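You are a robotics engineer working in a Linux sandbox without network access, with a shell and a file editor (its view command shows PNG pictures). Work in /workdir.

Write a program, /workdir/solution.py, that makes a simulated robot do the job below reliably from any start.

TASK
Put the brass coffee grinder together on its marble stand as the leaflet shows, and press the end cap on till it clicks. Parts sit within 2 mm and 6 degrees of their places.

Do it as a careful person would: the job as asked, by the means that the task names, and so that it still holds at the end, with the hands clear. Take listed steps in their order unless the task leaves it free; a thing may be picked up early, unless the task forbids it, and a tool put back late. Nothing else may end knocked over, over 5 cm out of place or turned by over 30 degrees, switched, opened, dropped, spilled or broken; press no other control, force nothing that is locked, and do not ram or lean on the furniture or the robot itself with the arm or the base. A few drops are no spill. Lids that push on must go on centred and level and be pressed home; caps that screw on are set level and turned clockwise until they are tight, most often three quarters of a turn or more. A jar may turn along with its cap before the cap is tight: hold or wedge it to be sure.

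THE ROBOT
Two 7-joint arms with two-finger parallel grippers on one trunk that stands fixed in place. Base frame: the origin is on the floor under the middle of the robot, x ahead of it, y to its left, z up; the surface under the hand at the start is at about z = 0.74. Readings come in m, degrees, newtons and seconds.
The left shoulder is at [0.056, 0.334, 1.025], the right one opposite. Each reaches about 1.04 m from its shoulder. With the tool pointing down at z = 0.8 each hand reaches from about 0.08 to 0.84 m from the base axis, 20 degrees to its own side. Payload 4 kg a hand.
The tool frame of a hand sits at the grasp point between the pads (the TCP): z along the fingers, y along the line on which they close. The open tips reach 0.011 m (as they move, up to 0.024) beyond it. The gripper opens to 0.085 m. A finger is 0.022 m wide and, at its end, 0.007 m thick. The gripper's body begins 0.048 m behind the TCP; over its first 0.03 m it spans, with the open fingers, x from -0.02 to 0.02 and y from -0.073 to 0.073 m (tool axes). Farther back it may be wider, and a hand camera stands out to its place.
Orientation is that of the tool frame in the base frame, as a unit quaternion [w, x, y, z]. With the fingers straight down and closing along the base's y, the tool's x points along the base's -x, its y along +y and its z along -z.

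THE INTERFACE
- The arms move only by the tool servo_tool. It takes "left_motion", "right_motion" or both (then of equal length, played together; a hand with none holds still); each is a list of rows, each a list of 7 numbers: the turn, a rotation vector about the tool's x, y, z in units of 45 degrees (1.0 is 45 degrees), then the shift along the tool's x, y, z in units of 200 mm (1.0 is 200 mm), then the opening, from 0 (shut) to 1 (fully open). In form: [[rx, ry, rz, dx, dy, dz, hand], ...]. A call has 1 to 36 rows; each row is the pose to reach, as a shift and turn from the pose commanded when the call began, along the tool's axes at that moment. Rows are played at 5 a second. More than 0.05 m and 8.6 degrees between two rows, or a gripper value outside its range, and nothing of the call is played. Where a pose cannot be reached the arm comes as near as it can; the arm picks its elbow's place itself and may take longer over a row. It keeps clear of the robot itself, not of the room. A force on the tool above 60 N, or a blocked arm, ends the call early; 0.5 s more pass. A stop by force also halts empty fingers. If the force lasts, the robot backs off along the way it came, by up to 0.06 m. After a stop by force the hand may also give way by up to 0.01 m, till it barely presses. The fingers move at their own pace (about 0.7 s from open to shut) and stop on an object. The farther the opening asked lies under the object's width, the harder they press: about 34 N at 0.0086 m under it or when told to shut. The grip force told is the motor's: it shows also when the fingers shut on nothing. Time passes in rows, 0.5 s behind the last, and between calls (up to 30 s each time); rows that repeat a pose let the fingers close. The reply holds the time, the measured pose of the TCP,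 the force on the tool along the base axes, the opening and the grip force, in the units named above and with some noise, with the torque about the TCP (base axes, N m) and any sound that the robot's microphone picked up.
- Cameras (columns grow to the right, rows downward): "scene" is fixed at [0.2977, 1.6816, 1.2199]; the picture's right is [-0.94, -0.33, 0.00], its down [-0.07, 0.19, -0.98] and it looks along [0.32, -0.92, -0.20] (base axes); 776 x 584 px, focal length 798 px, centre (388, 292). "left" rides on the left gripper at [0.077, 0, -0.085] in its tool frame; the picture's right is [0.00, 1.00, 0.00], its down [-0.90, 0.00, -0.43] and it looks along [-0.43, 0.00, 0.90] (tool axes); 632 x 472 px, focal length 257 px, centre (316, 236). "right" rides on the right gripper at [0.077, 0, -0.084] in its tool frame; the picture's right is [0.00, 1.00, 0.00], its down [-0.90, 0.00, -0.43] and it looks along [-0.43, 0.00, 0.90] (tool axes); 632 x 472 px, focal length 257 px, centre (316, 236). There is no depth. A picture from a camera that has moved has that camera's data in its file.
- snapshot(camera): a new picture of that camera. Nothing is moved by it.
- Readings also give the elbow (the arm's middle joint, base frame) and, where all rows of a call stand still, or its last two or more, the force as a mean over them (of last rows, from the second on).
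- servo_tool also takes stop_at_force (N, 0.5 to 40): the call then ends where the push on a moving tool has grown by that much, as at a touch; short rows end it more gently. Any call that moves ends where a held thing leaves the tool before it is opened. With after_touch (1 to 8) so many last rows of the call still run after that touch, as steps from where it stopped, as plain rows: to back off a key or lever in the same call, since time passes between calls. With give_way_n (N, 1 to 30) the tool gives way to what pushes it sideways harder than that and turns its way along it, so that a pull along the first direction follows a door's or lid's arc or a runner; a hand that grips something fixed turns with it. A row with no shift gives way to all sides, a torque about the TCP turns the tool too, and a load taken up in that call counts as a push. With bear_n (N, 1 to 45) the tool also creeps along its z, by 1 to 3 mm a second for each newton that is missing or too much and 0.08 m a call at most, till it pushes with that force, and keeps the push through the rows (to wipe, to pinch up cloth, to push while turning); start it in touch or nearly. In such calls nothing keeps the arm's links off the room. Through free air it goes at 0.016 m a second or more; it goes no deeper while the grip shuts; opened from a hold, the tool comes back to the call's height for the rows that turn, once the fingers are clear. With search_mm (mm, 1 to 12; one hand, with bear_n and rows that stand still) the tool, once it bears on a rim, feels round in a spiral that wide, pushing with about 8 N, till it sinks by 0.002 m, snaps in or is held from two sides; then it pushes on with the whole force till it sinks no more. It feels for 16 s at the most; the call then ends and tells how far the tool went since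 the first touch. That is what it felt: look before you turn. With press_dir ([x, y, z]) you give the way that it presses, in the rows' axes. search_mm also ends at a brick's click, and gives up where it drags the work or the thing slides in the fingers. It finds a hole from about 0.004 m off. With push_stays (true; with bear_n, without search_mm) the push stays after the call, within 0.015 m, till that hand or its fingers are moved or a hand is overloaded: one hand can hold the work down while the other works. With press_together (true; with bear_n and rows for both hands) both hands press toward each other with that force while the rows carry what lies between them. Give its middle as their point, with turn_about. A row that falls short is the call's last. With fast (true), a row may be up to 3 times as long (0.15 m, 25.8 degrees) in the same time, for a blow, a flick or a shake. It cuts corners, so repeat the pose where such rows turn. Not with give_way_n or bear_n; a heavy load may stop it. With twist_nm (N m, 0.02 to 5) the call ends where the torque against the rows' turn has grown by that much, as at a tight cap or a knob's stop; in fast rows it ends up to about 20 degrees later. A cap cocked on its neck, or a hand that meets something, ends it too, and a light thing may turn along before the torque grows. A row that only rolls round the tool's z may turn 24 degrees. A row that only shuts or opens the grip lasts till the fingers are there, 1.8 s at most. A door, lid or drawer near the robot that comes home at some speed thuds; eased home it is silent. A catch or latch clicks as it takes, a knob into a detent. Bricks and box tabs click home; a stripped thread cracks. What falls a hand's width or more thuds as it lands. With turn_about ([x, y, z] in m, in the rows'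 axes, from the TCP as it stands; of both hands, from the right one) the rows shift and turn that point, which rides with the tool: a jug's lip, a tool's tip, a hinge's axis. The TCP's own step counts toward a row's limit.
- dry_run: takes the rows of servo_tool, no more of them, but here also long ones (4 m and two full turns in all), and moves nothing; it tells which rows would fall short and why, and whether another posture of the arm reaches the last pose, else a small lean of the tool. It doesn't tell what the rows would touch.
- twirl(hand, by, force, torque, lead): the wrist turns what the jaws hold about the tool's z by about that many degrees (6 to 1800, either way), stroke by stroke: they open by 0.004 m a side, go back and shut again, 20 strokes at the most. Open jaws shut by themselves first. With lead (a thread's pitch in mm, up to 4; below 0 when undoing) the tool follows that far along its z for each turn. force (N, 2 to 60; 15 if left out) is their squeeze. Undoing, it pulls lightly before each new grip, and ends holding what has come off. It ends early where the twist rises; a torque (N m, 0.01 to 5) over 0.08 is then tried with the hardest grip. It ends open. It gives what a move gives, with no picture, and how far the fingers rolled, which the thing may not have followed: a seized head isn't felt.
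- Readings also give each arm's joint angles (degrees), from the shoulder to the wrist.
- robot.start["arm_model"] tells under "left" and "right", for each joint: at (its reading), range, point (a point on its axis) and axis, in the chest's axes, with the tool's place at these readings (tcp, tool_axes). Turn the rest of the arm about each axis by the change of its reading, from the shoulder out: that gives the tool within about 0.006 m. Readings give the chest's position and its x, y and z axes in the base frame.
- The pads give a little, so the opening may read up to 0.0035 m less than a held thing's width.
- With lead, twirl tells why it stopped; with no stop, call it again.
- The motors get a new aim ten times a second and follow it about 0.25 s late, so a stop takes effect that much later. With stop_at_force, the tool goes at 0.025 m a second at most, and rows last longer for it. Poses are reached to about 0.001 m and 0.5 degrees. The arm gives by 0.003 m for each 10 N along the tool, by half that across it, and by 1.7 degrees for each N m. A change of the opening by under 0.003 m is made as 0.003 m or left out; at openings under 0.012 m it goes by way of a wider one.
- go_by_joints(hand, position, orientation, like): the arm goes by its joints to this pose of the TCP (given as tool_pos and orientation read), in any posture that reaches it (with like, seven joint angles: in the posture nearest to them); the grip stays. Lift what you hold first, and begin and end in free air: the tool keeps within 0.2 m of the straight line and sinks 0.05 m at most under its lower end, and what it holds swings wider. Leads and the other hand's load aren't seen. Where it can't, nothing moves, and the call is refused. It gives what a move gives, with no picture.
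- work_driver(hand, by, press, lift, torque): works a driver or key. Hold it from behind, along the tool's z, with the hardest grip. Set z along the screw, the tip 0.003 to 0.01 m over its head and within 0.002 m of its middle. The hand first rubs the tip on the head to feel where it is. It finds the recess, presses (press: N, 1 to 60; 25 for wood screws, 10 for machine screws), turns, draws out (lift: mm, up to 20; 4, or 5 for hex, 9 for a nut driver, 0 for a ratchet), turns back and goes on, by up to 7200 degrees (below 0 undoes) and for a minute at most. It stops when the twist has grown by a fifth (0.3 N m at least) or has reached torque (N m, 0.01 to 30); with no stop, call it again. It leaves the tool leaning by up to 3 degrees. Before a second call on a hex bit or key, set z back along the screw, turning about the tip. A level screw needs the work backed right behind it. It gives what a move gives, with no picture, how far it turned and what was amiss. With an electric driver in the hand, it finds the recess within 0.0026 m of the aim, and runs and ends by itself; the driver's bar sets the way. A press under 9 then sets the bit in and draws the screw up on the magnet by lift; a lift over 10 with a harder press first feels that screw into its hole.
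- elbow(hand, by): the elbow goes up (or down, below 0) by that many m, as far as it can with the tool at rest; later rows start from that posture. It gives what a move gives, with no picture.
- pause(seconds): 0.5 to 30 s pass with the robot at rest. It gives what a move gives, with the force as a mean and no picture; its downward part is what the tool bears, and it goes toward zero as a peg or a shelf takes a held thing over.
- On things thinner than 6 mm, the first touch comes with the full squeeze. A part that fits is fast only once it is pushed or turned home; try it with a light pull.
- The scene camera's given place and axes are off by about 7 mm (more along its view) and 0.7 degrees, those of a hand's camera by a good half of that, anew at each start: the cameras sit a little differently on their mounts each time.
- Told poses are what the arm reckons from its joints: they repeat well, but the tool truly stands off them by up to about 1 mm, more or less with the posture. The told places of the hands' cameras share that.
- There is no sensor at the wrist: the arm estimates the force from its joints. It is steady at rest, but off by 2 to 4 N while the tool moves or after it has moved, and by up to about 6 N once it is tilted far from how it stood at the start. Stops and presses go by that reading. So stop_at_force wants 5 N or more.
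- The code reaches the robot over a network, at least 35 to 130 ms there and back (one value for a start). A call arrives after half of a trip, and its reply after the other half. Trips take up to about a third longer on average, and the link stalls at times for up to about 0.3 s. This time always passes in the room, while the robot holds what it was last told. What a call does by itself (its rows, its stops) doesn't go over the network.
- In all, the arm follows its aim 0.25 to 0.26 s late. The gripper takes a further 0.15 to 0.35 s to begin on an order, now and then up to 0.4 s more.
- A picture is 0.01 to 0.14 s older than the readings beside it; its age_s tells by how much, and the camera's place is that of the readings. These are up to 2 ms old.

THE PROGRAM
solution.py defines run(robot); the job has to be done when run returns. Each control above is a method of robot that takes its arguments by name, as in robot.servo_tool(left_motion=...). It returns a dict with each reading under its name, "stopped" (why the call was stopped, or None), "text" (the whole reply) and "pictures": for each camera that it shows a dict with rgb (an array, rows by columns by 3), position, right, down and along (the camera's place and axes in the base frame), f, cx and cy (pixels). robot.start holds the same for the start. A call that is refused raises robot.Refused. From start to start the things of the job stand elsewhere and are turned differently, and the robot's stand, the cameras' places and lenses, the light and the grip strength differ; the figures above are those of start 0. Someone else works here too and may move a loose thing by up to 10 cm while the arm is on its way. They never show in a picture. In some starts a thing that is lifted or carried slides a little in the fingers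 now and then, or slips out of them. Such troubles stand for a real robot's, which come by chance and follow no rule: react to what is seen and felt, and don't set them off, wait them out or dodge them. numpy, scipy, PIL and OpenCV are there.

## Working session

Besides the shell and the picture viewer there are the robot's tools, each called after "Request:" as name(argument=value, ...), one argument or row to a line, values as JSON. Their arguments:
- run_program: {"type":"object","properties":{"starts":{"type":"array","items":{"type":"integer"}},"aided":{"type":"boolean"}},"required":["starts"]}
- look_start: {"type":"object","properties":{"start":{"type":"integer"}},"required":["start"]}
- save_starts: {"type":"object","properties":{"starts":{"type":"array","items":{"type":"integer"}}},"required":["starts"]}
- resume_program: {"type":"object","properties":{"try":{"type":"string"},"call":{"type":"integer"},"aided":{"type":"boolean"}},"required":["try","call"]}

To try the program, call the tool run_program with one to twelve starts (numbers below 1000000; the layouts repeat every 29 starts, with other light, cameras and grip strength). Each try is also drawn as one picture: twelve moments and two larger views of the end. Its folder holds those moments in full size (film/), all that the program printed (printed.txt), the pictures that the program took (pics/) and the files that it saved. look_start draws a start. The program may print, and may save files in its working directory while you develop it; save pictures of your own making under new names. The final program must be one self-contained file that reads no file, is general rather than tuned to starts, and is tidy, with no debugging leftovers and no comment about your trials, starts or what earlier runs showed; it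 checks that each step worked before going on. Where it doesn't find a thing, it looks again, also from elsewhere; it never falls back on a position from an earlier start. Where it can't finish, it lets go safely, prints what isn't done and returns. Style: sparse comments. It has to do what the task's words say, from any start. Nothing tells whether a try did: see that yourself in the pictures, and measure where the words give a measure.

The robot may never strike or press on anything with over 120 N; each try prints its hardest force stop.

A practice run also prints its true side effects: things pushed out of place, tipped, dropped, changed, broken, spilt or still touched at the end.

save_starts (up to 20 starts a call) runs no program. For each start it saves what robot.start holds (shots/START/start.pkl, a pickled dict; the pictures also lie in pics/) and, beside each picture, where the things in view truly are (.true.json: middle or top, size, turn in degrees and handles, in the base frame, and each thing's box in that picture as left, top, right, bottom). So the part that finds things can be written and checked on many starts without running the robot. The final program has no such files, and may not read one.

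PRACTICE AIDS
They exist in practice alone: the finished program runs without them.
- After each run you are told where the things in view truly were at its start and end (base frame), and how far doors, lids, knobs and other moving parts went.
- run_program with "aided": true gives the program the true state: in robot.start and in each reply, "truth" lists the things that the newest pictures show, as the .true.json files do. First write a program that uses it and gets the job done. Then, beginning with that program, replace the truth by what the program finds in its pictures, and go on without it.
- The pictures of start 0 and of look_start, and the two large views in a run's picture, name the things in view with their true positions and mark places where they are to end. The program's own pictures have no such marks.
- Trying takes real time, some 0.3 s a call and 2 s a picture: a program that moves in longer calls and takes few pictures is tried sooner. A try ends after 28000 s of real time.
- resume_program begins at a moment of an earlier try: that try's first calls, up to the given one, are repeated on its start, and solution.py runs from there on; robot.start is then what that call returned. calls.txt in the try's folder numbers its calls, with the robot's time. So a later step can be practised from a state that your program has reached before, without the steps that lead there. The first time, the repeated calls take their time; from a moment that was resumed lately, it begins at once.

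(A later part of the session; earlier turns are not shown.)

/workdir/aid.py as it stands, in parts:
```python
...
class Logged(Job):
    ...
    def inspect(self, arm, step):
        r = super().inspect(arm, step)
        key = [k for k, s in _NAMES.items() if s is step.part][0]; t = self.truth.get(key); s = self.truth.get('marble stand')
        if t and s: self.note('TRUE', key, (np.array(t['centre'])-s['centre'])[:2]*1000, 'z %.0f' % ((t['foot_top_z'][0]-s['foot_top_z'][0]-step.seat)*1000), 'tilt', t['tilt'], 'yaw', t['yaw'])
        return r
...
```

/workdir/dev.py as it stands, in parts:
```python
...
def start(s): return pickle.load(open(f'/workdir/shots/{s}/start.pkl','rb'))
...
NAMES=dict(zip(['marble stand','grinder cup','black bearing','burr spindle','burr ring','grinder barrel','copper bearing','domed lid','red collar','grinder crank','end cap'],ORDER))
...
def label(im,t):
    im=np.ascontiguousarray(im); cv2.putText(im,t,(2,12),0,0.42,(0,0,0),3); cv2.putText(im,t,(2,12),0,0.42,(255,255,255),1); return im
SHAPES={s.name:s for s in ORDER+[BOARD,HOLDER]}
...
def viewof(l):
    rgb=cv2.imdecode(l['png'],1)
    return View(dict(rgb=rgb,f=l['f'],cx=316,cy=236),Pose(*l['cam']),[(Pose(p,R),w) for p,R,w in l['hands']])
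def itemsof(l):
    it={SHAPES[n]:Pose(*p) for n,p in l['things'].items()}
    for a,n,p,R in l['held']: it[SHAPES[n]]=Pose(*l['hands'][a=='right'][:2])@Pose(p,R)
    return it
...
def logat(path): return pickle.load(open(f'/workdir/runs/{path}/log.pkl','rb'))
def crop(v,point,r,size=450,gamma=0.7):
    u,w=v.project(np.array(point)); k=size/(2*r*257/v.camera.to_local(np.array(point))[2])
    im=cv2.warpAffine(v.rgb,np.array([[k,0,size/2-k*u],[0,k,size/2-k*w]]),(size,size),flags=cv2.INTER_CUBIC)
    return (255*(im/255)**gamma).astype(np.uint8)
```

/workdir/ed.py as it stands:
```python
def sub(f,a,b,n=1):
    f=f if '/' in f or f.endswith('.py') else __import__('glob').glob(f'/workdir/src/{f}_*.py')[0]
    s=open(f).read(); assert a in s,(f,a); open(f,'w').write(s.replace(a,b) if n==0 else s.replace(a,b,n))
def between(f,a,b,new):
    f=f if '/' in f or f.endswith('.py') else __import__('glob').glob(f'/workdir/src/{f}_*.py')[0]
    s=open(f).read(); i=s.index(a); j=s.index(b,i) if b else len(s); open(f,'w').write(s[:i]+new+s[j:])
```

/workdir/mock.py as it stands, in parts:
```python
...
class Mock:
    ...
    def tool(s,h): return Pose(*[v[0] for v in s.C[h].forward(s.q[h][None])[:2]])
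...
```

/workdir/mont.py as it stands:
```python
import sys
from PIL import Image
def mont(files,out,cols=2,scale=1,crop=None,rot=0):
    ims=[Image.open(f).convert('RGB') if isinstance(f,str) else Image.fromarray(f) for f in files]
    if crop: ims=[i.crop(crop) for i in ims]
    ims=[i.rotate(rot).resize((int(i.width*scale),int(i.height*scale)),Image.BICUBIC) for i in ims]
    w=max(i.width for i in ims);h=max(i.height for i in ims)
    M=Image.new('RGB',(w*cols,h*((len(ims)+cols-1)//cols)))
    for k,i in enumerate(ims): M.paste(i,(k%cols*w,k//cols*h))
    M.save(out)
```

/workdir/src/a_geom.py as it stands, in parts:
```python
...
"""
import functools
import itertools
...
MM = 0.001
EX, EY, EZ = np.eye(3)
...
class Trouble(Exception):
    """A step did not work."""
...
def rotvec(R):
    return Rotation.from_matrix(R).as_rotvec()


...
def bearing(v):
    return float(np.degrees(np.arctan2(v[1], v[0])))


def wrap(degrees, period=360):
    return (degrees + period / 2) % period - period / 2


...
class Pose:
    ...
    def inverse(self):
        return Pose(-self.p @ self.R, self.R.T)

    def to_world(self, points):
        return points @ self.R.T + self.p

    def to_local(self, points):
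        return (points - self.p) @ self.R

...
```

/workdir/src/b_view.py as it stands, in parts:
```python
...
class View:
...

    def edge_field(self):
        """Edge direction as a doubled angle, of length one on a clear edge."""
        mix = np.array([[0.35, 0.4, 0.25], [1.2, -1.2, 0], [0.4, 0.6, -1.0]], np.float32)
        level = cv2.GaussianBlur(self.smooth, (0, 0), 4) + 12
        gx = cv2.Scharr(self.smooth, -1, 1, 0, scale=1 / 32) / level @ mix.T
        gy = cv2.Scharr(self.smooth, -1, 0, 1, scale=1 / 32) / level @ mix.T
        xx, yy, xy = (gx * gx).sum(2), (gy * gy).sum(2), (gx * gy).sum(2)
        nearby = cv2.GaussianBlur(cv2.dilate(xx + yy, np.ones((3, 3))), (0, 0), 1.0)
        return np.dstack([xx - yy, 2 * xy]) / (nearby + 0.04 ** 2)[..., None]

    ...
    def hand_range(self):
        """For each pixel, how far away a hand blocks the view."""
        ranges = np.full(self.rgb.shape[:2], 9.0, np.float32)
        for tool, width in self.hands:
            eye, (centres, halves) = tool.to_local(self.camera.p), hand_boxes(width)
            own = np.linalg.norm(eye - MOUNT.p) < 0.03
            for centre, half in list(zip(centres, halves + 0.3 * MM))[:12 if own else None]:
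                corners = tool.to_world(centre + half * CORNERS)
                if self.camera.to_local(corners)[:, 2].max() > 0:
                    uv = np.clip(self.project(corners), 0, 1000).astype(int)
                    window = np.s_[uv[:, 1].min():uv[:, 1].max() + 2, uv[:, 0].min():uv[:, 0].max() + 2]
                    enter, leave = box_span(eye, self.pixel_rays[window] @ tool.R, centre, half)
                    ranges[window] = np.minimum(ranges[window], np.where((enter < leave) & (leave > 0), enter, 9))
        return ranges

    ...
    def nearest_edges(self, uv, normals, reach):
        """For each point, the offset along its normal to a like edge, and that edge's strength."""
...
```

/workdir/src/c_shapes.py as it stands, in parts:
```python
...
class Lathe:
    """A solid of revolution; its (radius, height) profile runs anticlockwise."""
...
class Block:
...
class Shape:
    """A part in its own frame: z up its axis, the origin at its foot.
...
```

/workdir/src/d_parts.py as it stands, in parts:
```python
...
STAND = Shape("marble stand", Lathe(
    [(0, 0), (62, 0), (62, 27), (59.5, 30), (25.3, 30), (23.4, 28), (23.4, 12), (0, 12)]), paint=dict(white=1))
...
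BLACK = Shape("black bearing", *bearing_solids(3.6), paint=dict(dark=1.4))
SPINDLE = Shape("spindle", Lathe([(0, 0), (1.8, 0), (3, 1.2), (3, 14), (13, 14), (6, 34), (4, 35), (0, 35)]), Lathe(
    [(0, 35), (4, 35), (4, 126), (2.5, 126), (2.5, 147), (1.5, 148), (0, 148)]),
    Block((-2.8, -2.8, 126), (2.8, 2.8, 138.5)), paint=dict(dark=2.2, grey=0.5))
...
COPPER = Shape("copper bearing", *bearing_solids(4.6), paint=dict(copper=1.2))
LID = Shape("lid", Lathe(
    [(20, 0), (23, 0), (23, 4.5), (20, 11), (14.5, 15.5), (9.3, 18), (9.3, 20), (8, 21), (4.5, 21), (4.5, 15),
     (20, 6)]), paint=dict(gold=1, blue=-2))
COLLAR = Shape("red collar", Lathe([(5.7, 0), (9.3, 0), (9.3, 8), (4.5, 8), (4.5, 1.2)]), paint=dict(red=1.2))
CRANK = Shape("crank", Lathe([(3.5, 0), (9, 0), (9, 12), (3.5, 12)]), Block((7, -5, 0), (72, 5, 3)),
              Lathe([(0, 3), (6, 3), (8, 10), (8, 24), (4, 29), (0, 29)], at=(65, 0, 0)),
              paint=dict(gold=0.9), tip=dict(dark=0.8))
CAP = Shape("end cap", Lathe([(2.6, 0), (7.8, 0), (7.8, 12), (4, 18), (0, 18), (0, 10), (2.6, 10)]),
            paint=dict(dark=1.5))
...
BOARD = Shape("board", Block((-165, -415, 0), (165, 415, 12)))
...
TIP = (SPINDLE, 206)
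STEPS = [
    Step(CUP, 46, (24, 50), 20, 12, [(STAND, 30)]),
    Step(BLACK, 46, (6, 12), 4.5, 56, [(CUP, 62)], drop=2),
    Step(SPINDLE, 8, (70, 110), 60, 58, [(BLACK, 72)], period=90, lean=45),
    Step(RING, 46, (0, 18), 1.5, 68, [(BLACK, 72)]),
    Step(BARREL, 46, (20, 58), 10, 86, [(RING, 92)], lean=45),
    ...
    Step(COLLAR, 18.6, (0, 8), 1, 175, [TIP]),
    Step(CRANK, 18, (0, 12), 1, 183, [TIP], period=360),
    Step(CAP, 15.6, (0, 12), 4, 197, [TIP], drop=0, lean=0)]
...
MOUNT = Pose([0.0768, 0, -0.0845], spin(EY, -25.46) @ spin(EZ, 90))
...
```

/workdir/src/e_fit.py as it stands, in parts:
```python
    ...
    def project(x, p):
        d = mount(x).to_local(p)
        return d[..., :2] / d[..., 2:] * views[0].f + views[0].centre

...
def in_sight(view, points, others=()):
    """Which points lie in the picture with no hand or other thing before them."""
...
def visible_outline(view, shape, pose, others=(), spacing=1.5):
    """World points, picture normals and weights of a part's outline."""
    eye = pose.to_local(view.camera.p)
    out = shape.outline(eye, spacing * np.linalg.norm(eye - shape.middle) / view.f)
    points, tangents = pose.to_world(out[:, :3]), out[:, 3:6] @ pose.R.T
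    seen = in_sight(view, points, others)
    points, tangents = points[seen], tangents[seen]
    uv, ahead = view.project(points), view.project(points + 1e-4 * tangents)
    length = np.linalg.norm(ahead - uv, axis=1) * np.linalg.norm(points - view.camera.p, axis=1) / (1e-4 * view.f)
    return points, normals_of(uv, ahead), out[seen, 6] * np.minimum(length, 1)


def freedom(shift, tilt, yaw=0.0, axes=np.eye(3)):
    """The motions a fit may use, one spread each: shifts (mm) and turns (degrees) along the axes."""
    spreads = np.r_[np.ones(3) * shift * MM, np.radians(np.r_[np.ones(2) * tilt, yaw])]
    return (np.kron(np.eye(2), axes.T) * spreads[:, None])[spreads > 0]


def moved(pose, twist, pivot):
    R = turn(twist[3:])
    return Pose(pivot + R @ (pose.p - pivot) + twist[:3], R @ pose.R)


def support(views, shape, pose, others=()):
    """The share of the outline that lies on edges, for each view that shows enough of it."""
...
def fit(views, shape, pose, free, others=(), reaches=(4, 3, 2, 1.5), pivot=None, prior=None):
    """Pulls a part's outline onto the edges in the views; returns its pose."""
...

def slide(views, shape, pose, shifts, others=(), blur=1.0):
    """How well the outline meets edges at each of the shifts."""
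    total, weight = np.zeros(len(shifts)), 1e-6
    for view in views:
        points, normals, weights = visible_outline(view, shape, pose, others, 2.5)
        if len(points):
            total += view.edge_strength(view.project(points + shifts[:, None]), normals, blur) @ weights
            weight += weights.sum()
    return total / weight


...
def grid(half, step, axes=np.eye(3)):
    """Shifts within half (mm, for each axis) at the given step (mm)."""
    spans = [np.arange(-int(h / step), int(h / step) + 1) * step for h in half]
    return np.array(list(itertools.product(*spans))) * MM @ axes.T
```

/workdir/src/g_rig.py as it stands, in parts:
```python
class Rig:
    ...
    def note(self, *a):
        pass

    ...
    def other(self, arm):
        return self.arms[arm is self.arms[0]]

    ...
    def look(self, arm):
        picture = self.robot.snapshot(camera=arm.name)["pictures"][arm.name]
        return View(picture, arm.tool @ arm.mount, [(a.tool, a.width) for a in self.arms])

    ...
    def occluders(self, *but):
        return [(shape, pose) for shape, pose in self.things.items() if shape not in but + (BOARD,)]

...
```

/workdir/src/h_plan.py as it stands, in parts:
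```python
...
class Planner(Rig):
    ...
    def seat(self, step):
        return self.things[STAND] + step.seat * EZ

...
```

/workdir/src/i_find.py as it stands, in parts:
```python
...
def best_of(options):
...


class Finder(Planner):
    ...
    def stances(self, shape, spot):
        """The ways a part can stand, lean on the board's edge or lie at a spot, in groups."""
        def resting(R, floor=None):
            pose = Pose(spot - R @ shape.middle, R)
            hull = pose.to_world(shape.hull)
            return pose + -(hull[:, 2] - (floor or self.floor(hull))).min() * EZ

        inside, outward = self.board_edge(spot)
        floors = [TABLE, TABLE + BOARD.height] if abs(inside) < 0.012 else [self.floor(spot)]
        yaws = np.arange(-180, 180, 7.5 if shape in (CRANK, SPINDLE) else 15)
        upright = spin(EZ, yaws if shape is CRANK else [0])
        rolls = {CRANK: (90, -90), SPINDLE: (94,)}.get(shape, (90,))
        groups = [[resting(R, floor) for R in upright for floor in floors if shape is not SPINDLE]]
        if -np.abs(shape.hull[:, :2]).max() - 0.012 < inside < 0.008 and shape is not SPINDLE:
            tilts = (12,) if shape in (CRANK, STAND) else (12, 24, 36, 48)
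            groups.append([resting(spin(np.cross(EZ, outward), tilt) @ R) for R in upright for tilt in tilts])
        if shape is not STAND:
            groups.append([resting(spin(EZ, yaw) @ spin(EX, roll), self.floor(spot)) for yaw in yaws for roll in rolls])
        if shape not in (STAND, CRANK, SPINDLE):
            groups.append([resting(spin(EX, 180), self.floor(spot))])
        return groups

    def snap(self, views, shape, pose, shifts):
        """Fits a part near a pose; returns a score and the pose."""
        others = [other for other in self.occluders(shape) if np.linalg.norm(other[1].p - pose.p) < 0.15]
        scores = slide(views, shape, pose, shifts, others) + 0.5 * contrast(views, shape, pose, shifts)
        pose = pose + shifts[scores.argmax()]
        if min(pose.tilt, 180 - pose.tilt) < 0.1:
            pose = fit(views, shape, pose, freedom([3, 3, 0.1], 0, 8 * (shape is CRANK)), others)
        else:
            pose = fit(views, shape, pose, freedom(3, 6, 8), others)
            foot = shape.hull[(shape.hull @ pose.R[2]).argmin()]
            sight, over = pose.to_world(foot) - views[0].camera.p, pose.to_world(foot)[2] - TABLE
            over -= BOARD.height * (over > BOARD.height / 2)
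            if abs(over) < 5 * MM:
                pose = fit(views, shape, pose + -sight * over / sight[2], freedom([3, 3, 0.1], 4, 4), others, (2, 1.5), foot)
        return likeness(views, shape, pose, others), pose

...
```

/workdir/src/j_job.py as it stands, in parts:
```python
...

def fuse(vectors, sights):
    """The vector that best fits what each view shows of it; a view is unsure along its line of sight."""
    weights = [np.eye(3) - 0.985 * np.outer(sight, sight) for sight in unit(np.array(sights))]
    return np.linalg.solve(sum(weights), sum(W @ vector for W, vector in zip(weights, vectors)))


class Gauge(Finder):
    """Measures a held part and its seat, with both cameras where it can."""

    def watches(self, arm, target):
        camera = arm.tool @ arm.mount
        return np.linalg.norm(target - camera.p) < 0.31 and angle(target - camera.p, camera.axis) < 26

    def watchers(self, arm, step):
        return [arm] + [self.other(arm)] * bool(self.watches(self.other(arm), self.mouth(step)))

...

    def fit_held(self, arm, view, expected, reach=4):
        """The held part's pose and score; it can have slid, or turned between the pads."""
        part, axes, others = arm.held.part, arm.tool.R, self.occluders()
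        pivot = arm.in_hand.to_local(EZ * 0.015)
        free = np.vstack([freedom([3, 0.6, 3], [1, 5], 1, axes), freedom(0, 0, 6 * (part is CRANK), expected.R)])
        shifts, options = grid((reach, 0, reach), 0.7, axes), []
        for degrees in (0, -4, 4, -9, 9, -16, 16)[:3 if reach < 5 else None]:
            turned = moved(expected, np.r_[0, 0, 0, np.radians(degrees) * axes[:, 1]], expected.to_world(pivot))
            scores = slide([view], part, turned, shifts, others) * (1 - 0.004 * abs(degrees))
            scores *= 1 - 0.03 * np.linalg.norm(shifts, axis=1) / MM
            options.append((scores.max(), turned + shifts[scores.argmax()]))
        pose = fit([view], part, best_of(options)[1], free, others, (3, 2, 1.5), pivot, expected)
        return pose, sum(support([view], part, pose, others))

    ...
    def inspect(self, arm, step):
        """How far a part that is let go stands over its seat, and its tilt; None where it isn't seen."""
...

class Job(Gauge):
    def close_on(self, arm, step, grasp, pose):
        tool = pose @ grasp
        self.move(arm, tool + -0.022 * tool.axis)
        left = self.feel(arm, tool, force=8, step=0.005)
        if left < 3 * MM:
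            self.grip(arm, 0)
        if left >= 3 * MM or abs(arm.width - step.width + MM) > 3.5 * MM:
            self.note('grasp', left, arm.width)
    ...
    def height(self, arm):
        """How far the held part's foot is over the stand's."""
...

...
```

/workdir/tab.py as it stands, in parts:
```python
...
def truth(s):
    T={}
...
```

View /workdir/pics/a.png

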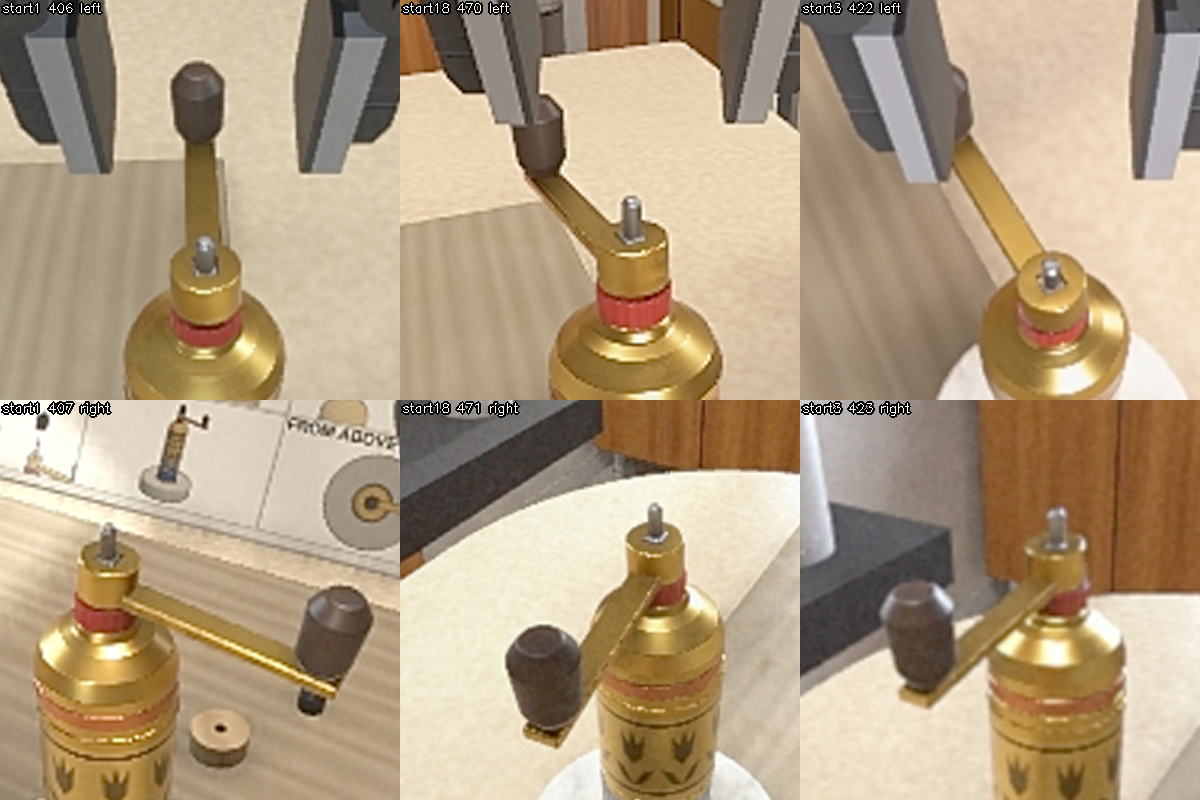

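```bash
cd /workdir && export OMP_NUM_THREADS=1 && cat > refine.py <<'E'
from dev import *
def gather(shape,tags,n=36,runs='016_*'):
    out=[]
    for p in sorted(glob.glob('runs/'+runs)):
        for l in logat(p.split('/')[1]):
            it=itemsof(l)
            if shape in it and any(t in l['tag'] for t in tags):
                c=it[shape].to_world(shape.middle); cam=Pose(*l['cam']); d=cam.to_local(c)
                if d[2]>0 and np.linalg.norm(d)<0.24 and abs(d[:2]/d[2]).max()<0.6: out.append((l,it))
    rng=np.random.default_rng(0); rng.shuffle(out); data=[]
    for l,it in out[:3*n]:
        v=viewof(l); pose=it[shape]; others=[(s,p) for s,p in it.items() if s not in (shape,BOARD) and np.linalg.norm(p.p-pose.p)<0.1]
        sh=grid((3,3,2),0.8); pose=pose+sh[slide([v],shape,pose,sh,others).argmax()]
        pose=fit([v],shape,pose,freedom(2,3,5),others,(3,2,1.5)); s=sum(support([v],shape,pose,others))
        if s>0.25: data.append((v,pose,others))
        if len(data)==n: break
    return data
def score(shape,data,refit=False):
    tot=0
    for k,(v,pose,others) in enumerate(data):
        pose=fit([v],shape,pose,freedom(1,2,3),others,(1.5,1.5) if refit else (1.5,))
        if refit: data[k]=(v,pose,others)
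        p,nn,w=visible_outline(v,shape,pose,others)
        if len(p): o,s=v.nearest_edges(v.project(p),nn,1.5); tot+=np.average(s*np.exp(-(o/0.9)**2),weights=w+1e-9)
    return tot/len(data)
def tune(make,x,data,steps=(0.8,0.4)):
    best=score(make(**x),data,True); print('start',round(best,3),len(data),flush=True)
    for st in steps:
        for k in x:
            for d in (st,-st):
                n=0
                while n<4:
                    y={**x,k:round(x[k]+d,2)}; s=score(make(**y),data)
                    if s>best+0.001: x,best=y,s; n+=1
                    else: break
                if n: best=score(make(**x),data,True); break
        print(round(best,3),x,flush=True)
    return x
def crank(h=12,w=5,z0=0,z1=3,end=72,at=65,kr=8,k0=6,k1=10,k2=24,k3=4,top=29,hole=3.5):
    return Shape('crank',Lathe([(hole,0),(9,0),(9,h),(hole,h)]),Block((7,-w,z0),(end,w,z1)),Lathe([(0,z1),(k0,z1),(kr,k1),(kr,k2),(k3,top),(0,top)],at=(at,0,0)))
def spindle(r=4,sh=126,tr=2.5,c0=147,cr=1.5,sq=2.8,st=138.5,cone=13,c1=6,c2=34):
    return Shape("spindle", Lathe([(0, 0), (1.8, 0), (3, 1.2), (3, 14), (cone, 14), (c1, c2), (4, c2+1), (0, c2+1)]), Lathe([(0, c2+1), (r, c2+1), (r, sh), (tr, sh), (tr, c0), (cr, 148), (0, 148)]),Block((-sq, -sq, sh), (sq, sq, st)))
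def cap(r=7.8,h=12,t=4,b=0.01,top=18): return Shape('cap',Lathe([(2.6,0),(r-abs(b),0),(r,abs(b)),(r,h),(t,top),(0,top),(0,10),(2.6,10)]))
def collar(r=9.3,b=4.5,c=5.7,ch=1.2,h=8): return Shape('c',Lathe([(c,0),(r,0),(r,h),(b,h),(b,ch)]))
def lid(a=4.5,r1=20,h1=11,r2=14.5,h2=15.5,r3=9.3,h3=18,h4=20,r5=8,b=4.5): return Shape('l',Lathe([(20,0),(23,0),(23,a),(r1,h1),(r2,h2),(r3,h3),(r3,h4),(r5,21),(b,21),(b,15),(20,6)]))
if __name__=='__main__':
    import inspect
    for name in sys.argv[1:]:
        f=globals()[name]; sh=dict(crank=CRANK,spindle=SPINDLE,cap=CAP,collar=COLLAR,lid=LID)[name]
        x={k:p.default for k,p in inspect.signature(f).parameters.items()}
        print(name); tune(f,x,gather(sh,('compare','inspect','confirm','measure_hold')))
E
python - <<'E'
from dev import *
from tab import truth
T=truth(1); print({k:T[k]['size'] for k in NAMES})
E
(timeout 560 python refine.py crank cap collar > m1.txt 2>&1 & timeout 560 python refine.py spindle lid > m2.txt 2>&1; wait); cat m1.txt m2.txt
```

```text
{'marble stand': [0.124, 0.124, 0.03], 'grinder cup': [0.046, 0.046, 0.05], 'black bearing': [0.046, 0.046, 0.016], 'burr spindle': [0.026, 0.026, 0.148], 'burr ring': [0.046, 0.046, 0.024], 'grinder barrel': [0.046, 0.046, 0.062], 'copper bearing': [0.046, 0.046, 0.016], 'domed lid': [0.046, 0.046, 0.021], 'red collar': [0.019, 0.019, 0.008], 'grinder crank': [0.082, 0.018, 0.029], 'end cap': [0.016, 0.016, 0.018]}
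crank
start 0.433 36
0.455 {'h': 12, 'w': 5, 'z0': 0.8, 'z1': 3, 'end': 72.8, 'at': 65, 'kr': 8, 'k0': 5.2, 'k1': 9.2, 'k2': 24, 'k3': 4.8, 'top': 29, 'hole': 2.7}
0.47 {'h': 12, 'w': 5, 'z0': 0.8, 'z1': 3, 'end': 72.0, 'at': 65, 'kr': 8, 'k0': 4.8, 'k1': 9.6, 'k2': 24.4, 'k3': 4.4, 'top': 29.4, 'hole': 3.1}
cap
start 0.557 36
0.566 {'r': 7.8, 'h': 12.8, 't': 3.2, 'b': 0.01, 'top': 18}
0.58 {'r': 7.8, 'h': 13.2, 't': 3.6, 'b': 0.41, 'top': 18.4}
collar
start 0.457 36
0.465 {'r': 9.3, 'b': 4.5, 'c': 6.5, 'ch': -1.2, 'h': 8}
0.469 {'r': 9.3, 'b': 4.5, 'c': 6.9, 'ch': -1.2, 'h': 7.6}
spindle
start 0.413 36
0.416 {'r': 4, 'sh': 126, 'tr': 2.5, 'c0': 147, 'cr': 2.3, 'sq': 2.8, 'st': 138.5, 'cone': 13, 'c1': 6, 'c2': 34}
0.417 {'r': 4, 'sh': 126, 'tr': 2.5, 'c0': 147, 'cr': 2.3, 'sq': 2.8, 'st': 138.1, 'cone': 13, 'c1': 6, 'c2': 34}
lid
start 0.48 36
0.486 {'a': 4.5, 'r1': 20, 'h1': 11, 'r2': 14.5, 'h2': 15.5, 'r3': 9.3, 'h3': 18.8, 'h4': 20.8, 'r5': 8, 'b': 4.5}
0.548 {'a': 4.5, 'r1': 20.4, 'h1': 10.6, 'r2': 14.9, 'h2': 15.5, 'r3': 8.1, 'h3': 19.2, 'h4': 20.4, 'r5': 8, 'b': 4.5}
```

```bash
cd /workdir && export OMP_NUM_THREADS=1 && python - <<'E'
from ed import *
sub('d',"""[(20, 0), (23, 0), (23, 4.5), (20, 11), (14.5, 15.5), (9.3, 18), (9.3, 20), (8, 21), (4.5, 21), (4.5, 15),
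     (20, 6)])""","""[(20, 0), (23, 0), (23, 4.5), (20.4, 10.6), (14.9, 15.5), (8, 19.2), (8, 21), (4.5, 21), (4.5, 15),
     (20, 6)])""")
between('d','CRANK = Shape(','              paint=dict(gold=0.9), tip','''CRANK = Shape("crank", Lathe([(3.1, 0), (9, 0), (9, 12), (3.1, 12)]), Block((7, -5, 0.5), (72, 5, 3)),
              Lathe([(0, 3), (5, 3), (8, 9.6), (8, 24.2), (4.5, 29), (0, 29)], at=(65, 0, 0)),
''')
sub('d',"(7.8, 12), (4, 18)","(7.8, 13), (3.8, 18)")
sub('d',"(2.5, 147), (1.5, 148)","(2.5, 147.2), (1.8, 148)")
sub('d',"1, 183, [TIP]","1, 184, [TIP]")
E
cat > t19.py <<'E'
from dev import *
ims=[]
for path in ('016_start5','016_start18'):
    for l in logat(path):
        it=itemsof(l)
        for sh,key in ((COLLAR,'red collar'),(BLACK,'black bearing')):
            if key in l['truth'] and (('confirm' in l['tag']) or (l['held'] and l['held'][0][1]==sh.name and 'measure_hold' in l['tag'] and 'fetch' in l['tag'])):
                t=l['truth'][key]; v=viewof(l)
                if np.linalg.norm(np.array(t['centre'])-Pose(*l['hands'][l['arm']=='right'][:2]).p)<0.09:
                    ims.append(label(crop(v,t['centre'],sh.radius*1.7,240)[::-1,::-1],f"{path[4:]} {l['n']} tilt {t['tilt']}"))
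ims+= [ims[0]*0]*(-len(ims)%5)
cv2.imwrite('pics/a.png',np.vstack([np.hstack(ims[i:i+5]) for i in range(0,len(ims),5)])[...,::-1])
E
python t19.py; grep -h -B3 -A6 "slipped" runs/016_start5/notes.txt runs/016_start18/notes.txt | cut -c1-170 | grep -v "park\|refused" | head -60
```

```text
[341 382s] confirm red collar 1.19 [-0.3  0.5 -0. ] 0
[346 389s] hold 0.61 [ 0.1 -0.1  0. ] [ 0.   0.7 -0. ]
[349 396s]   reply go_by_joints stopped (left hand): the held thing left the tool; the commanded pose is now the measured one [('heard', 'thud')]
[350 398s] TROUBLE the red collar slipped out of the fingers
[355 404s] search red collar [(1.1, [715, 93, 756])]
[355 404s] plan red collar left True 30 [ -5.  63. -25.  52.  -8.  64. -92.]
[358 409s] confirm red collar 1.19 [-0.4  0.7 -0. ] 0
[363 416s] hold 0.65 [-1.2  0.1  1.4] [-0.  -0.1  0. ]
[369 422s] hold 0.63 [-0.8 -0.   1.3] [ 0.  -0.6 -0. ]
[374 425s]   cmp guide [608.6  47.3 957.9] held-guide [-1.2 -2.   6.9] axis [-0.1  0.6] scores 0.44 0.63
--
[404 464s]   reply servo_tool stopped in row 15 (left hand): the held thing left the tool; the commanded pose is now the measured one [("left joints allow a turn about th
[405 466s] TROUBLE the crank slipped out of the fingers
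[410 475s] search crank [(0.75, [649, 276, 766])]
[410 475s] plan crank left True 0 [ -4.  54. -25.  63.  22.  67.  15.]
[413 486s] confirm crank 0.91 [-2.5 -0.6  0. ] 0
[418 493s] hold 0.6 [-1.6 -0.2  1.7] [ 0.3 -0.2  1.1]
[422 504s] hold 0.62 [-0.8  0.2  1.1] [ 0.1 -1.5  0.4]
[427 507s]   cmp guide [608.   47.9 958. ] held-guide [-0.5 -2.1  5.7] axis [0.2 0.3] scores 0.35 0.58
--
[52 87s] confirm black bearing 0.93 [ 0.1  0.5 -0. ] 0
[57 94s] hold 0.53 [-0.6 -0.1  1.3] [ 0.   0.3 -0. ]
[61 102s]   reply go_by_joints stopped (right hand): the held thing left the tool; the commanded pose is now the measured one [('heard', 'thud')]
[62 104s] TROUBLE the black bearing slipped out of the fingers
[67 110s] search black bearing [(0.8, [624, -296, 760]), (0.2, [540, -188, 775]), (0.14, [537, -333, 775]), (0.37, [698, -155, 775])]
[67 110s] plan black bearing right True 0 [-10.  48. -25.  76.  21.  60. -93.]
[71 117s] confirm black bearing 0.76 [-0.7  0.2 -0. ] 0
[71 117s] search black bearing [(0.76, [623, -296, 760]), (0.11, [508, -265, 763]), (0.08, [543, -384, 760])]
[76 124s] hold 0.51 [-0.5  0.1  1.5] [-0.1  0.1 -0. ]
[81 129s] hold 0.46 [ 0.3  0.1 -0.2] [-0.1 -0.1 -0. ]
--
[220 248s] plan barrel right True 60 [-28.  71. -25.  60. -18.  95. -44.]
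[223 253s] confirm barrel 1.05 [-1.1  1.   0. ] 0
[227 259s]   reply servo_tool stopped in row 4 (right hand): the held thing left the tool; the commanded pose is now the measured one [("right joints allow a turn about t
[228 261s] TROUBLE the barrel slipped out of the fingers
[233 268s] search barrel [(0.91, [535, -222, 775])]
[233 268s] plan barrel right True 60 [   6.   66.    5.   43.  -14.  104. -168.]
[236 274s] confirm barrel 1.13 [-0.7 -0.2 -0. ] 92
[244 280s] hold 0.61 [-2.4 -0.1  2.2] [ 0.  -3.3 -0. ]
[249 292s] hold 0.55 [ 0.9  0.3 -0.8] [ 0.   2.8 -0. ]
[254 300s]   cmp guide [ 573.4 -106.7  844.1] held-guide [-0.3  0.3  6.6] axis [-0.3  0.1] scores 0.62 0.56
--
[326 354s] confirm lid 0.95 [-0.2  0.1 -0. ] 0
[331 361s] hold 0.49 [-1.6  0.1  1.6] [-0.  -0.8 -0. ]
[334 366s]   reply go_by_joints stopped (right hand): the held thing left the tool; the commanded pose is now the measured one []
[335 368s] TROUBLE the lid slipped out of the fingers
[340 375s] search lid [(1.01, [559, -313, 762])]
[340 375s] plan lid right True 0 [-14.  41. -25.  91.  21.  52. -78.]
[343 380s] confirm lid 1.03 [-0.7  0.5 -0. ] 0
[348 387s] hold 0.47 [-1.7 -0.1  1.5] [-0.  -1.7  0. ]
[353 394s] hold 0.46 [ 0.4  0.  -0.1] [ 0.1  0.5 -0. ]
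[358 397s]   cmp guide [ 572.9 -105.1  958. ] held-guide [ 0.2 -0.1  6.6] axis [0.1 0. ] scores 0.21 0.46
```

View /workdir/pics/a.png

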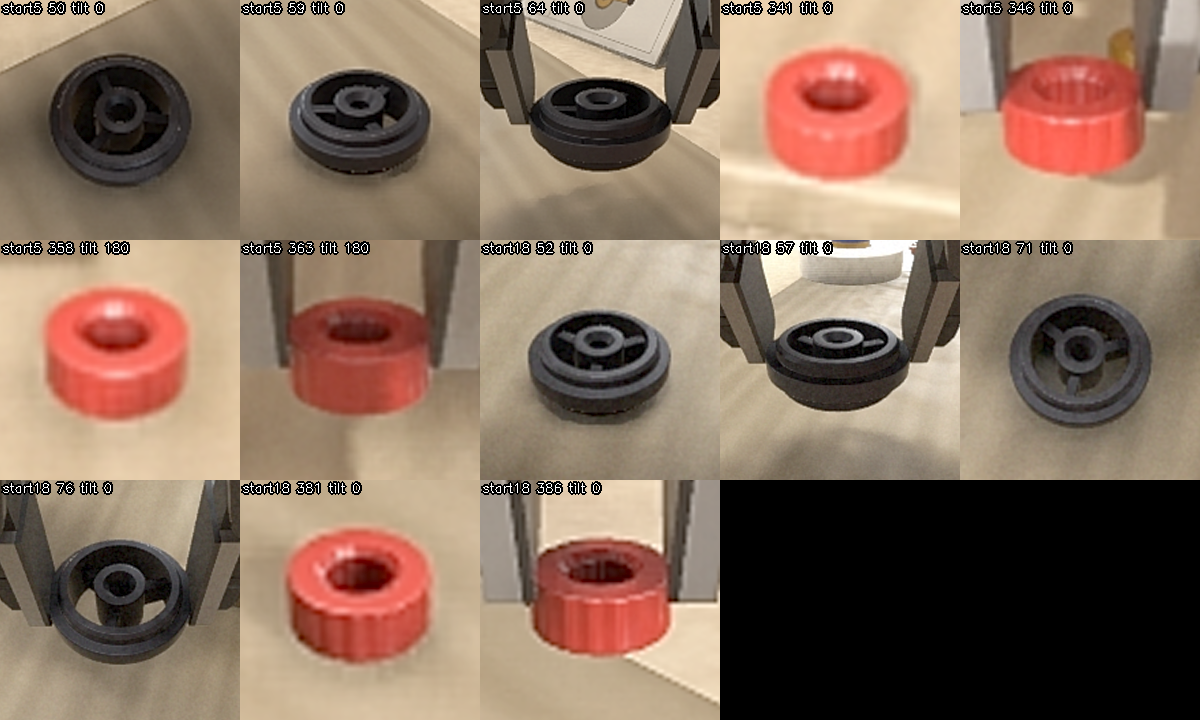

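```bash
cd /workdir && export OMP_NUM_THREADS=1 && cp -r src /tmp/src_old && cat > t20.py <<'E'
"""replays the logged compare calls and sets them against the truth"""
from dev import *
class Dummy:
    def __init__(s): s.start=start(0)
KEY={s:k for k,s in NAMES.items()}
def replay(path,verbose=False):
    log=logat(path); J=Job(Dummy()); res=[]; T={}; i=0; last=None
    while i<len(log):
        l=log[i]; T.update(l['truth']); i+=1
        if 'compare' not in l['tag']: continue
        L=[l]
        if i<len(log) and 'compare' in log[i]['tag'] and log[i]['arm']!=l['arm']: L.append(log[i]); T.update(log[i]['truth']); i+=1
        a,name,p,R=l['held'][0]; arm=J.arms[a=='right']; step=[s for s in STEPS if s.part.name==name][0]
        J.things={SHAPES[n]:Pose(*q) for n,q in l['things'].items()}; J.placed=[SHAPES[n] for n in l['placed']]
        for k in (0,1): J.arms[k].tool=Pose(*l['hands'][k][:2]); J.arms[k].width=l['hands'][k][2]
        arm.held=step
        if last!=(name,a) or 'measure_hold' in log[i-len(L)-1]['tag']: arm.in_hand=Pose(p,R)
        last=(name,a)
        V={J.arms[x['arm']=='right']:x for x in L}; J.look=lambda w: viewof(V[w]); J.watchers=lambda *a: list(V)
        h=J.height(arm); guide,entry=min(step.guides,key=lambda g:abs(g[1]+0.006-h))
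        J.note=(lambda *a: print('     ',*a)) if verbose==name else (lambda *a: None)
        try: seat=J.compare(arm,step,guide,entry)
        except Trouble: res.append((path,l['n'],name,guide.name,np.full(3,np.nan),0,0)); continue
        held=arm.tool@arm.in_hand; t=T[KEY[step.part]]
        ref=guide if guide is not SPINDLE or step.part is COPPER else {LID:SPINDLE,COLLAR:LID,CRANK:COLLAR,CAP:COLLAR}[step.part]
        true=np.array(t['centre'])-T[KEY[ref]]['centre']; true[2]=t['centre'][2]-T['marble stand']['foot_top_z'][0]
        est=held.to_world(step.part.middle)-np.r_[seat[:2],J.things[STAND].p[2]]
        res.append((path,l['n'],name,guide.name,(est-true)*1000,held.tilt-t['tilt'],wrap(bearing(held.R[:,0])-t['yaw']) if step.part is CRANK else 0,(held.p-seat)*1000,arm.tool.p*1000))
        if verbose==name: print(*res[-1][1:8])
    return res
if __name__=='__main__':
    import multiprocessing as mp
    paths=[p.split('/')[1] for p in sorted(glob.glob('runs/'+sys.argv[1]))]
    if len(sys.argv)>2: replay(paths[0],sys.argv[2]); sys.exit()
    with mp.Pool(2) as P: R=sum(P.map(replay,paths),[])
    for key in dict.fromkeys((r[2],r[3]) for r in R):
        S=[r for r in R if r[2:4]==key]; e=np.array([r[4] for r in S]); d=np.linalg.norm(e[:,:2],axis=1)
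        J=[np.linalg.norm((b[7]-b[8]-a[7]+a[8])[:2]) for a,b in zip(S,S[1:]) if a[0]==b[0] and len(a)>7 and len(b)>7 and b[1]-a[1]<6]
        print(f'{key[0]:15s}{key[1]:14s} n {len(S):3d} lost {np.isnan(d).sum()} xy med {np.nanmedian(d):.1f} 90% {np.nanpercentile(d,90):.1f} max {np.nanmax(d):.1f} z {np.nanmean(e[:,2]):.1f}+-{np.nanstd(e[:,2]):.1f} tilt {np.std([r[5] for r in S]):.1f} yaw {np.std([r[6] for r in S]):.1f} jump {np.median(J):.2f}/{np.max(J):.1f}',[(r[0][9:],r[1]) for r,x in zip(S,d) if not x<2.2][:5])
E
time python t20.py '016_*'
python - <<'E'
from ed import *
import re
sub('d',"Lathe([(5.7, 0), (9.3, 0), (9.3, 8), (4.5, 8), (4.5, 1.2)]), paint","Lathe([(5.7, 0), (9.3, 0), (9.3, 8), (5.7, 8), (4.5, 6.8), (4.5, 1.2)]),\n               paint")
sub('a',"import functools","import copy\nimport functools")
sub('b',"    def edge_field(self):",'''    def shifted(self, shift):
        """The view with its camera, and the hand that bears it, moved."""
        view = copy.copy(self)
        view.camera = self.camera + shift
        view.hands = [(tool + shift * self.rides_on(tool), width) for tool, width in self.hands]
        view.__dict__.pop("hand_range", None)
        return view

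    def rides_on(self, tool):
        return np.linalg.norm(tool.to_local(self.camera.p) - MOUNT.p) < 0.03

    def edge_field(self):''')
sub('b',"""            own = np.linalg.norm(eye - MOUNT.p) < 0.03
            for centre, half in list(zip(centres, halves + 0.3 * MM))[:12 if own else None]:""","""            own = self.rides_on(tool)
            for centre, half in list(zip(centres, halves + (0.3 if own else 0.7) * MM))[:12 if own else None]:""")
sub('e',"seen = in_sight(view, points, others)\n    points, tangents","seen = in_sight(view, points, [other for other in others if other[0] is not shape])\n    points, tangents")
sub('e','''def slide(views, shape, pose, shifts, others=(), blur=1.0):
    """How well the outline meets edges at each of the shifts."""
    total, weight = np.zeros(len(shifts)), 1e-6
    for view in views:''','''def slide(views, items, shifts, others=(), blur=1.0):
    """How well the outlines of the (shape, pose) items meet edges at each of the shifts."""
    total, weight = np.zeros(len(shifts)), 1e-6
    for view, (shape, pose) in itertools.product(views, items):''')
sub('i',"slide(views, shape, pose, shifts, others)","slide(views, [(shape, pose)], shifts, others)")
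sub('i',"if shape not in (STAND, CRANK, SPINDLE):","if shape not in (STAND, CRANK, SPINDLE, COLLAR):")
between('j','def fuse(','class Gauge','')
between('j',"    def fit_held(","class Job(",'''    def fit_held(self, arm, views, reach):
        """The held part's pose and score; it can have slid, or turned between the pads."""
        part, axes, others, expected = arm.held.part, arm.tool.R, self.occluders(), arm.tool @ arm.in_hand
        pivot = arm.in_hand.to_local(EZ * 0.015)
        free = np.vstack([freedom([2, 0.5, 2], [1, 5], 1, axes), freedom(0, 0, 6 * (part is CRANK), expected.R)])
        shifts, options = grid((reach, 0, reach), 0.6, axes), []
        for degrees in (0, -3, 3, -6, 6, -11, 11, -17, 17)[:5 if reach < 5 else None]:
            turned = moved(expected, np.r_[0, 0, 0, np.radians(degrees) * axes[:, 1]], expected.to_world(pivot))
            scores = slide(views, [(part, turned)], shifts, others) * (1 - 0.006 * abs(degrees))
            scores *= 1 - 0.03 * np.linalg.norm(shifts, axis=1) / MM
            options.append((scores.max(), turned + shifts[scores.argmax()]))
        pose = fit(views, part, best_of(options)[1], free, others, (2.5, 2, 1.5), pivot, expected)
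        return pose, max(support(views, part, pose, others), default=0)

    def measure_hold(self, arm):
        expected = arm.tool @ arm.in_hand
        pose, score = self.fit_held(arm, [self.look(arm)], reach=8)
        self.note('hold', round(score, 2), (pose.p - expected.p) @ arm.tool.R * 1000, np.degrees(rotvec(pose.R @ expected.R.T)) @ arm.tool.R)
        if score > 0.25:
            arm.in_hand = arm.tool.inverse() @ pose

    def register(self, view, level, others):
        """How far from its known place a view shows the assembly near a level, and how clearly."""
        items = [(part, self.things[part]) for part in [STAND] + self.placed if part is not CRANK]
        items = [(part, pose) for part, pose in items if pose.p[2] + part.height > level - 0.07]
        shifts = grid((7, 7, 3), 1)
        scores = slide([view], items, shifts, others) * (1 - shifts ** 2 @ [1, 1, 4] / 0.02 ** 2)
        shifts = shifts[scores.argmax()] + grid((1, 1, 0.7), 0.33)
        scores = slide([view], items, shifts, others, 0.5) * (1 - shifts ** 2 @ [1, 1, 4] / 0.02 ** 2)
        return shifts[scores.argmax()], scores.max()

    def find_mouth(self, view, guide, level, others):
        """Where a view shows the guide's axis at a level; None where it doesn't show the assembly."""
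        shift, score = self.register(view, level, others)
        pose, shifts, slender = self.things[guide] + shift, grid((2, 2, 0), 0.5), guide is SPINDLE
        pivot = (level - self.things[guide].p[2]) * EZ
        scores = slide([view], [(guide, pose)], shifts, others) * (1 - (shifts ** 2).sum(1) / 0.005 ** 2)
        free = freedom([1, 1, 0.1], 0.3 * slender, 5 * slender)
        mouth = fit([view], guide, pose + shifts[scores.argmax()], free, others, (2, 1.5), pivot, pose).to_world(pivot)
        self.note('  mouth', shift * 1000, round(score, 2), (mouth - pose.to_world(pivot)) * 1000)
        return mouth if score > 0.1 else None

    def compare(self, arm, step, guide, entry):
        """Sees where the guide's mouth is and, from that, where the held part is. Returns the seat."""
        level, expected = self.things[STAND].p[2] + entry, arm.tool @ arm.in_hand
        others, seen = self.occluders() + [(step.part, expected)], []
        for watcher in self.watchers(arm, step):
            view = self.look(watcher)
            mouth = self.find_mouth(view, guide, level, others)
            if mouth is not None:
                seen.append((view, mouth))
        if not seen:
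            raise Trouble(f"the seat of the {step.part.name} is not to be seen")
        mouth = seen[0][1]
        held, score = self.fit_held(arm, [view.shifted(mouth - own) for view, own in seen], reach=4)
        self.note('  held', round(score, 2), (held.p - expected.p) * 1000)
        if score > 0.2:
            arm.in_hand = arm.tool.inverse() @ held
        return mouth + (step.seat - entry) * EZ

    def inspect(self, arm, step):
        """How far a part that is let go stands over its seat, and its tilt; None where it isn't seen."""
        others, seen = self.occluders(), []
        for watcher in self.watchers(arm, step):
            view = self.look(watcher)
            shift, clearness = self.register(view, self.things[step.part].p[2], others)
            seated, shifts = self.things[step.part] + shift, grid((0.7, 0.7, 7), 0.7) + 5 * MM * EZ
            scores = slide([view], [(step.part, seated)], shifts, others) * (1 - 20 * np.abs(shifts[:, 2]))
            free = freedom([0.7, 0.7, 3], 3, 4 * (step.part is CRANK))
            pose = fit([view], step.part, seated + shifts[scores.argmax()], free, others, (3, 2, 1.5))
            score = sum(support([view], step.part, pose, others))
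            self.note('  inspect', round(clearness, 2), round(score, 2), (pose.p - seated.p) * 1000, round(pose.tilt, 1))
            if score > 0.3 and clearness > 0.1:
                seen.append((pose.p[2] - seated.p[2], pose.tilt))
        return np.min(seen, 0) if seen else None


''')
sub('t20.py',"np.r_[seat[:2],J.things[STAND].p[2]]","(seat-step.seat*EZ)")
E
time python t20.py '016_*'
```

```text
cup            marble stand   n  12 lost 0 xy med 0.4 90% 0.6 max 0.7 z -0.6+-0.4 tilt 0.6 yaw 0.0 jump 0.27/0.6 []
black bearing  cup            n  10 lost 0 xy med 0.5 90% 1.0 max 1.0 z 0.1+-0.4 tilt 0.5 yaw 0.0 jump 0.24/0.5 []
spindle        black bearing  n  16 lost 0 xy med 0.7 90% 0.8 max 0.9 z 0.3+-0.4 tilt 0.3 yaw 0.0 jump 0.96/1.3 []
burr ring      black bearing  n  14 lost 0 xy med 0.5 90% 1.9 max 2.5 z -0.1+-1.1 tilt 0.6 yaw 0.0 jump 0.68/2.4 [('3', 195), ('3', 199)]
barrel         burr ring      n  11 lost 0 xy med 0.6 90% 1.0 max 1.1 z -0.2+-0.3 tilt 0.5 yaw 0.0 jump 0.27/1.3 []
copper bearing spindle        n  17 lost 0 xy med 1.1 90% 2.2 max 2.6 z -0.3+-0.6 tilt 1.0 yaw 0.0 jump 1.05/3.5 [('2', 219), ('5', 257)]
copper bearing barrel         n  16 lost 0 xy med 0.5 90% 0.8 max 1.2 z -0.1+-0.3 tilt 1.1 yaw 0.0 jump 0.71/1.5 []
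lid            spindle        n  17 lost 0 xy med 1.4 90% 4.1 max 11.6 z -0.1+-1.3 tilt 0.7 yaw 0.0 jump 1.35/8.1 [('1', 296), ('1', 300), ('3', 325), ('3', 329), ('3', 333)]
lid            copper bearing n  17 lost 0 xy med 0.7 90% 1.0 max 1.4 z 0.4+-0.4 tilt 0.5 yaw 0.0 jump 0.45/1.6 []
red collar     spindle        n  15 lost 0 xy med 0.9 90% 1.5 max 1.7 z 0.4+-0.5 tilt 71.6 yaw 0.0 jump 0.61/2.9 []
crank          spindle        n  36 lost 0 xy med 1.6 90% 3.4 max 3.7 z 1.0+-0.7 tilt 1.0 yaw 2.0 jump 0.80/3.8 [('2', 355), ('2', 371), ('2', 383), ('2', 395), ('2', 399)]
end cap        spindle        n  43 lost 3 xy med 2.5 90% 6.4 max 7.5 z -1.3+-1.0 tilt 3.5 yaw 0.0 jump 5.42/6.7 [('18', 495), ('18', 503), ('18', 519), ('18', 523), ('18', 527)]
cup            marble stand   n  12 lost 0 xy med 0.4 90% 0.8 max 0.8 z -0.8+-0.3 tilt 0.7 yaw 0.0 jump 0.28/0.9 []
black bearing  cup            n  10 lost 0 xy med 0.5 90% 0.8 max 0.9 z -0.4+-0.5 tilt 0.7 yaw 0.0 jump 0.42/0.6 []
spindle        black bearing  n  16 lost 0 xy med 0.7 90% 1.1 max 1.3 z -0.3+-0.3 tilt 0.4 yaw 0.0 jump 0.98/1.3 []
burr ring      black bearing  n  14 lost 0 xy med 0.6 90% 0.9 max 0.9 z -0.7+-0.6 tilt 2.1 yaw 0.0 jump 0.46/1.9 []
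barrel         burr ring      n  11 lost 0 xy med 0.6 90% 1.4 max 2.3 z -0.6+-0.4 tilt 0.7 yaw 0.0 jump 0.53/1.1 [('1', 208)]
copper bearing spindle        n  17 lost 0 xy med 0.7 90% 1.4 max 2.1 z 0.5+-0.5 tilt 0.8 yaw 0.0 jump 0.56/2.0 []
copper bearing barrel         n  16 lost 0 xy med 0.5 90% 0.8 max 0.9 z -0.3+-0.4 tilt 1.0 yaw 0.0 jump 0.68/2.0 []
lid            spindle        n  17 lost 0 xy med 1.1 90% 1.6 max 1.7 z -0.3+-0.9 tilt 0.4 yaw 0.0 jump 0.30/0.8 []
lid            copper bearing n  17 lost 0 xy med 0.8 90% 1.1 max 1.4 z -0.3+-0.5 tilt 0.6 yaw 0.0 jump 0.43/1.5 []
red collar     spindle        n  15 lost 0 xy med 0.6 90% 1.0 max 1.0 z 0.3+-0.3 tilt 71.6 yaw 0.0 jump 0.35/1.1 []
crank          spindle        n  36 lost 0 xy med 0.7 90% 1.4 max 2.9 z -0.0+-0.7 tilt 0.8 yaw 1.4 jump 0.49/2.8 [('18', 431)]
end cap        spindle        n  43 lost 0 xy med 1.0 90% 1.9 max 3.4 z -0.2+-0.6 tilt 4.1 yaw 0.0 jump 0.50/2.7 [('1', 435), ('3', 442), ('3', 453), ('3', 457)]
real	0m34.035s
user	0m56.315s
sys	0m1.046s

real	0m59.241s
user	1m38.559s
sys	0m1.604s
```

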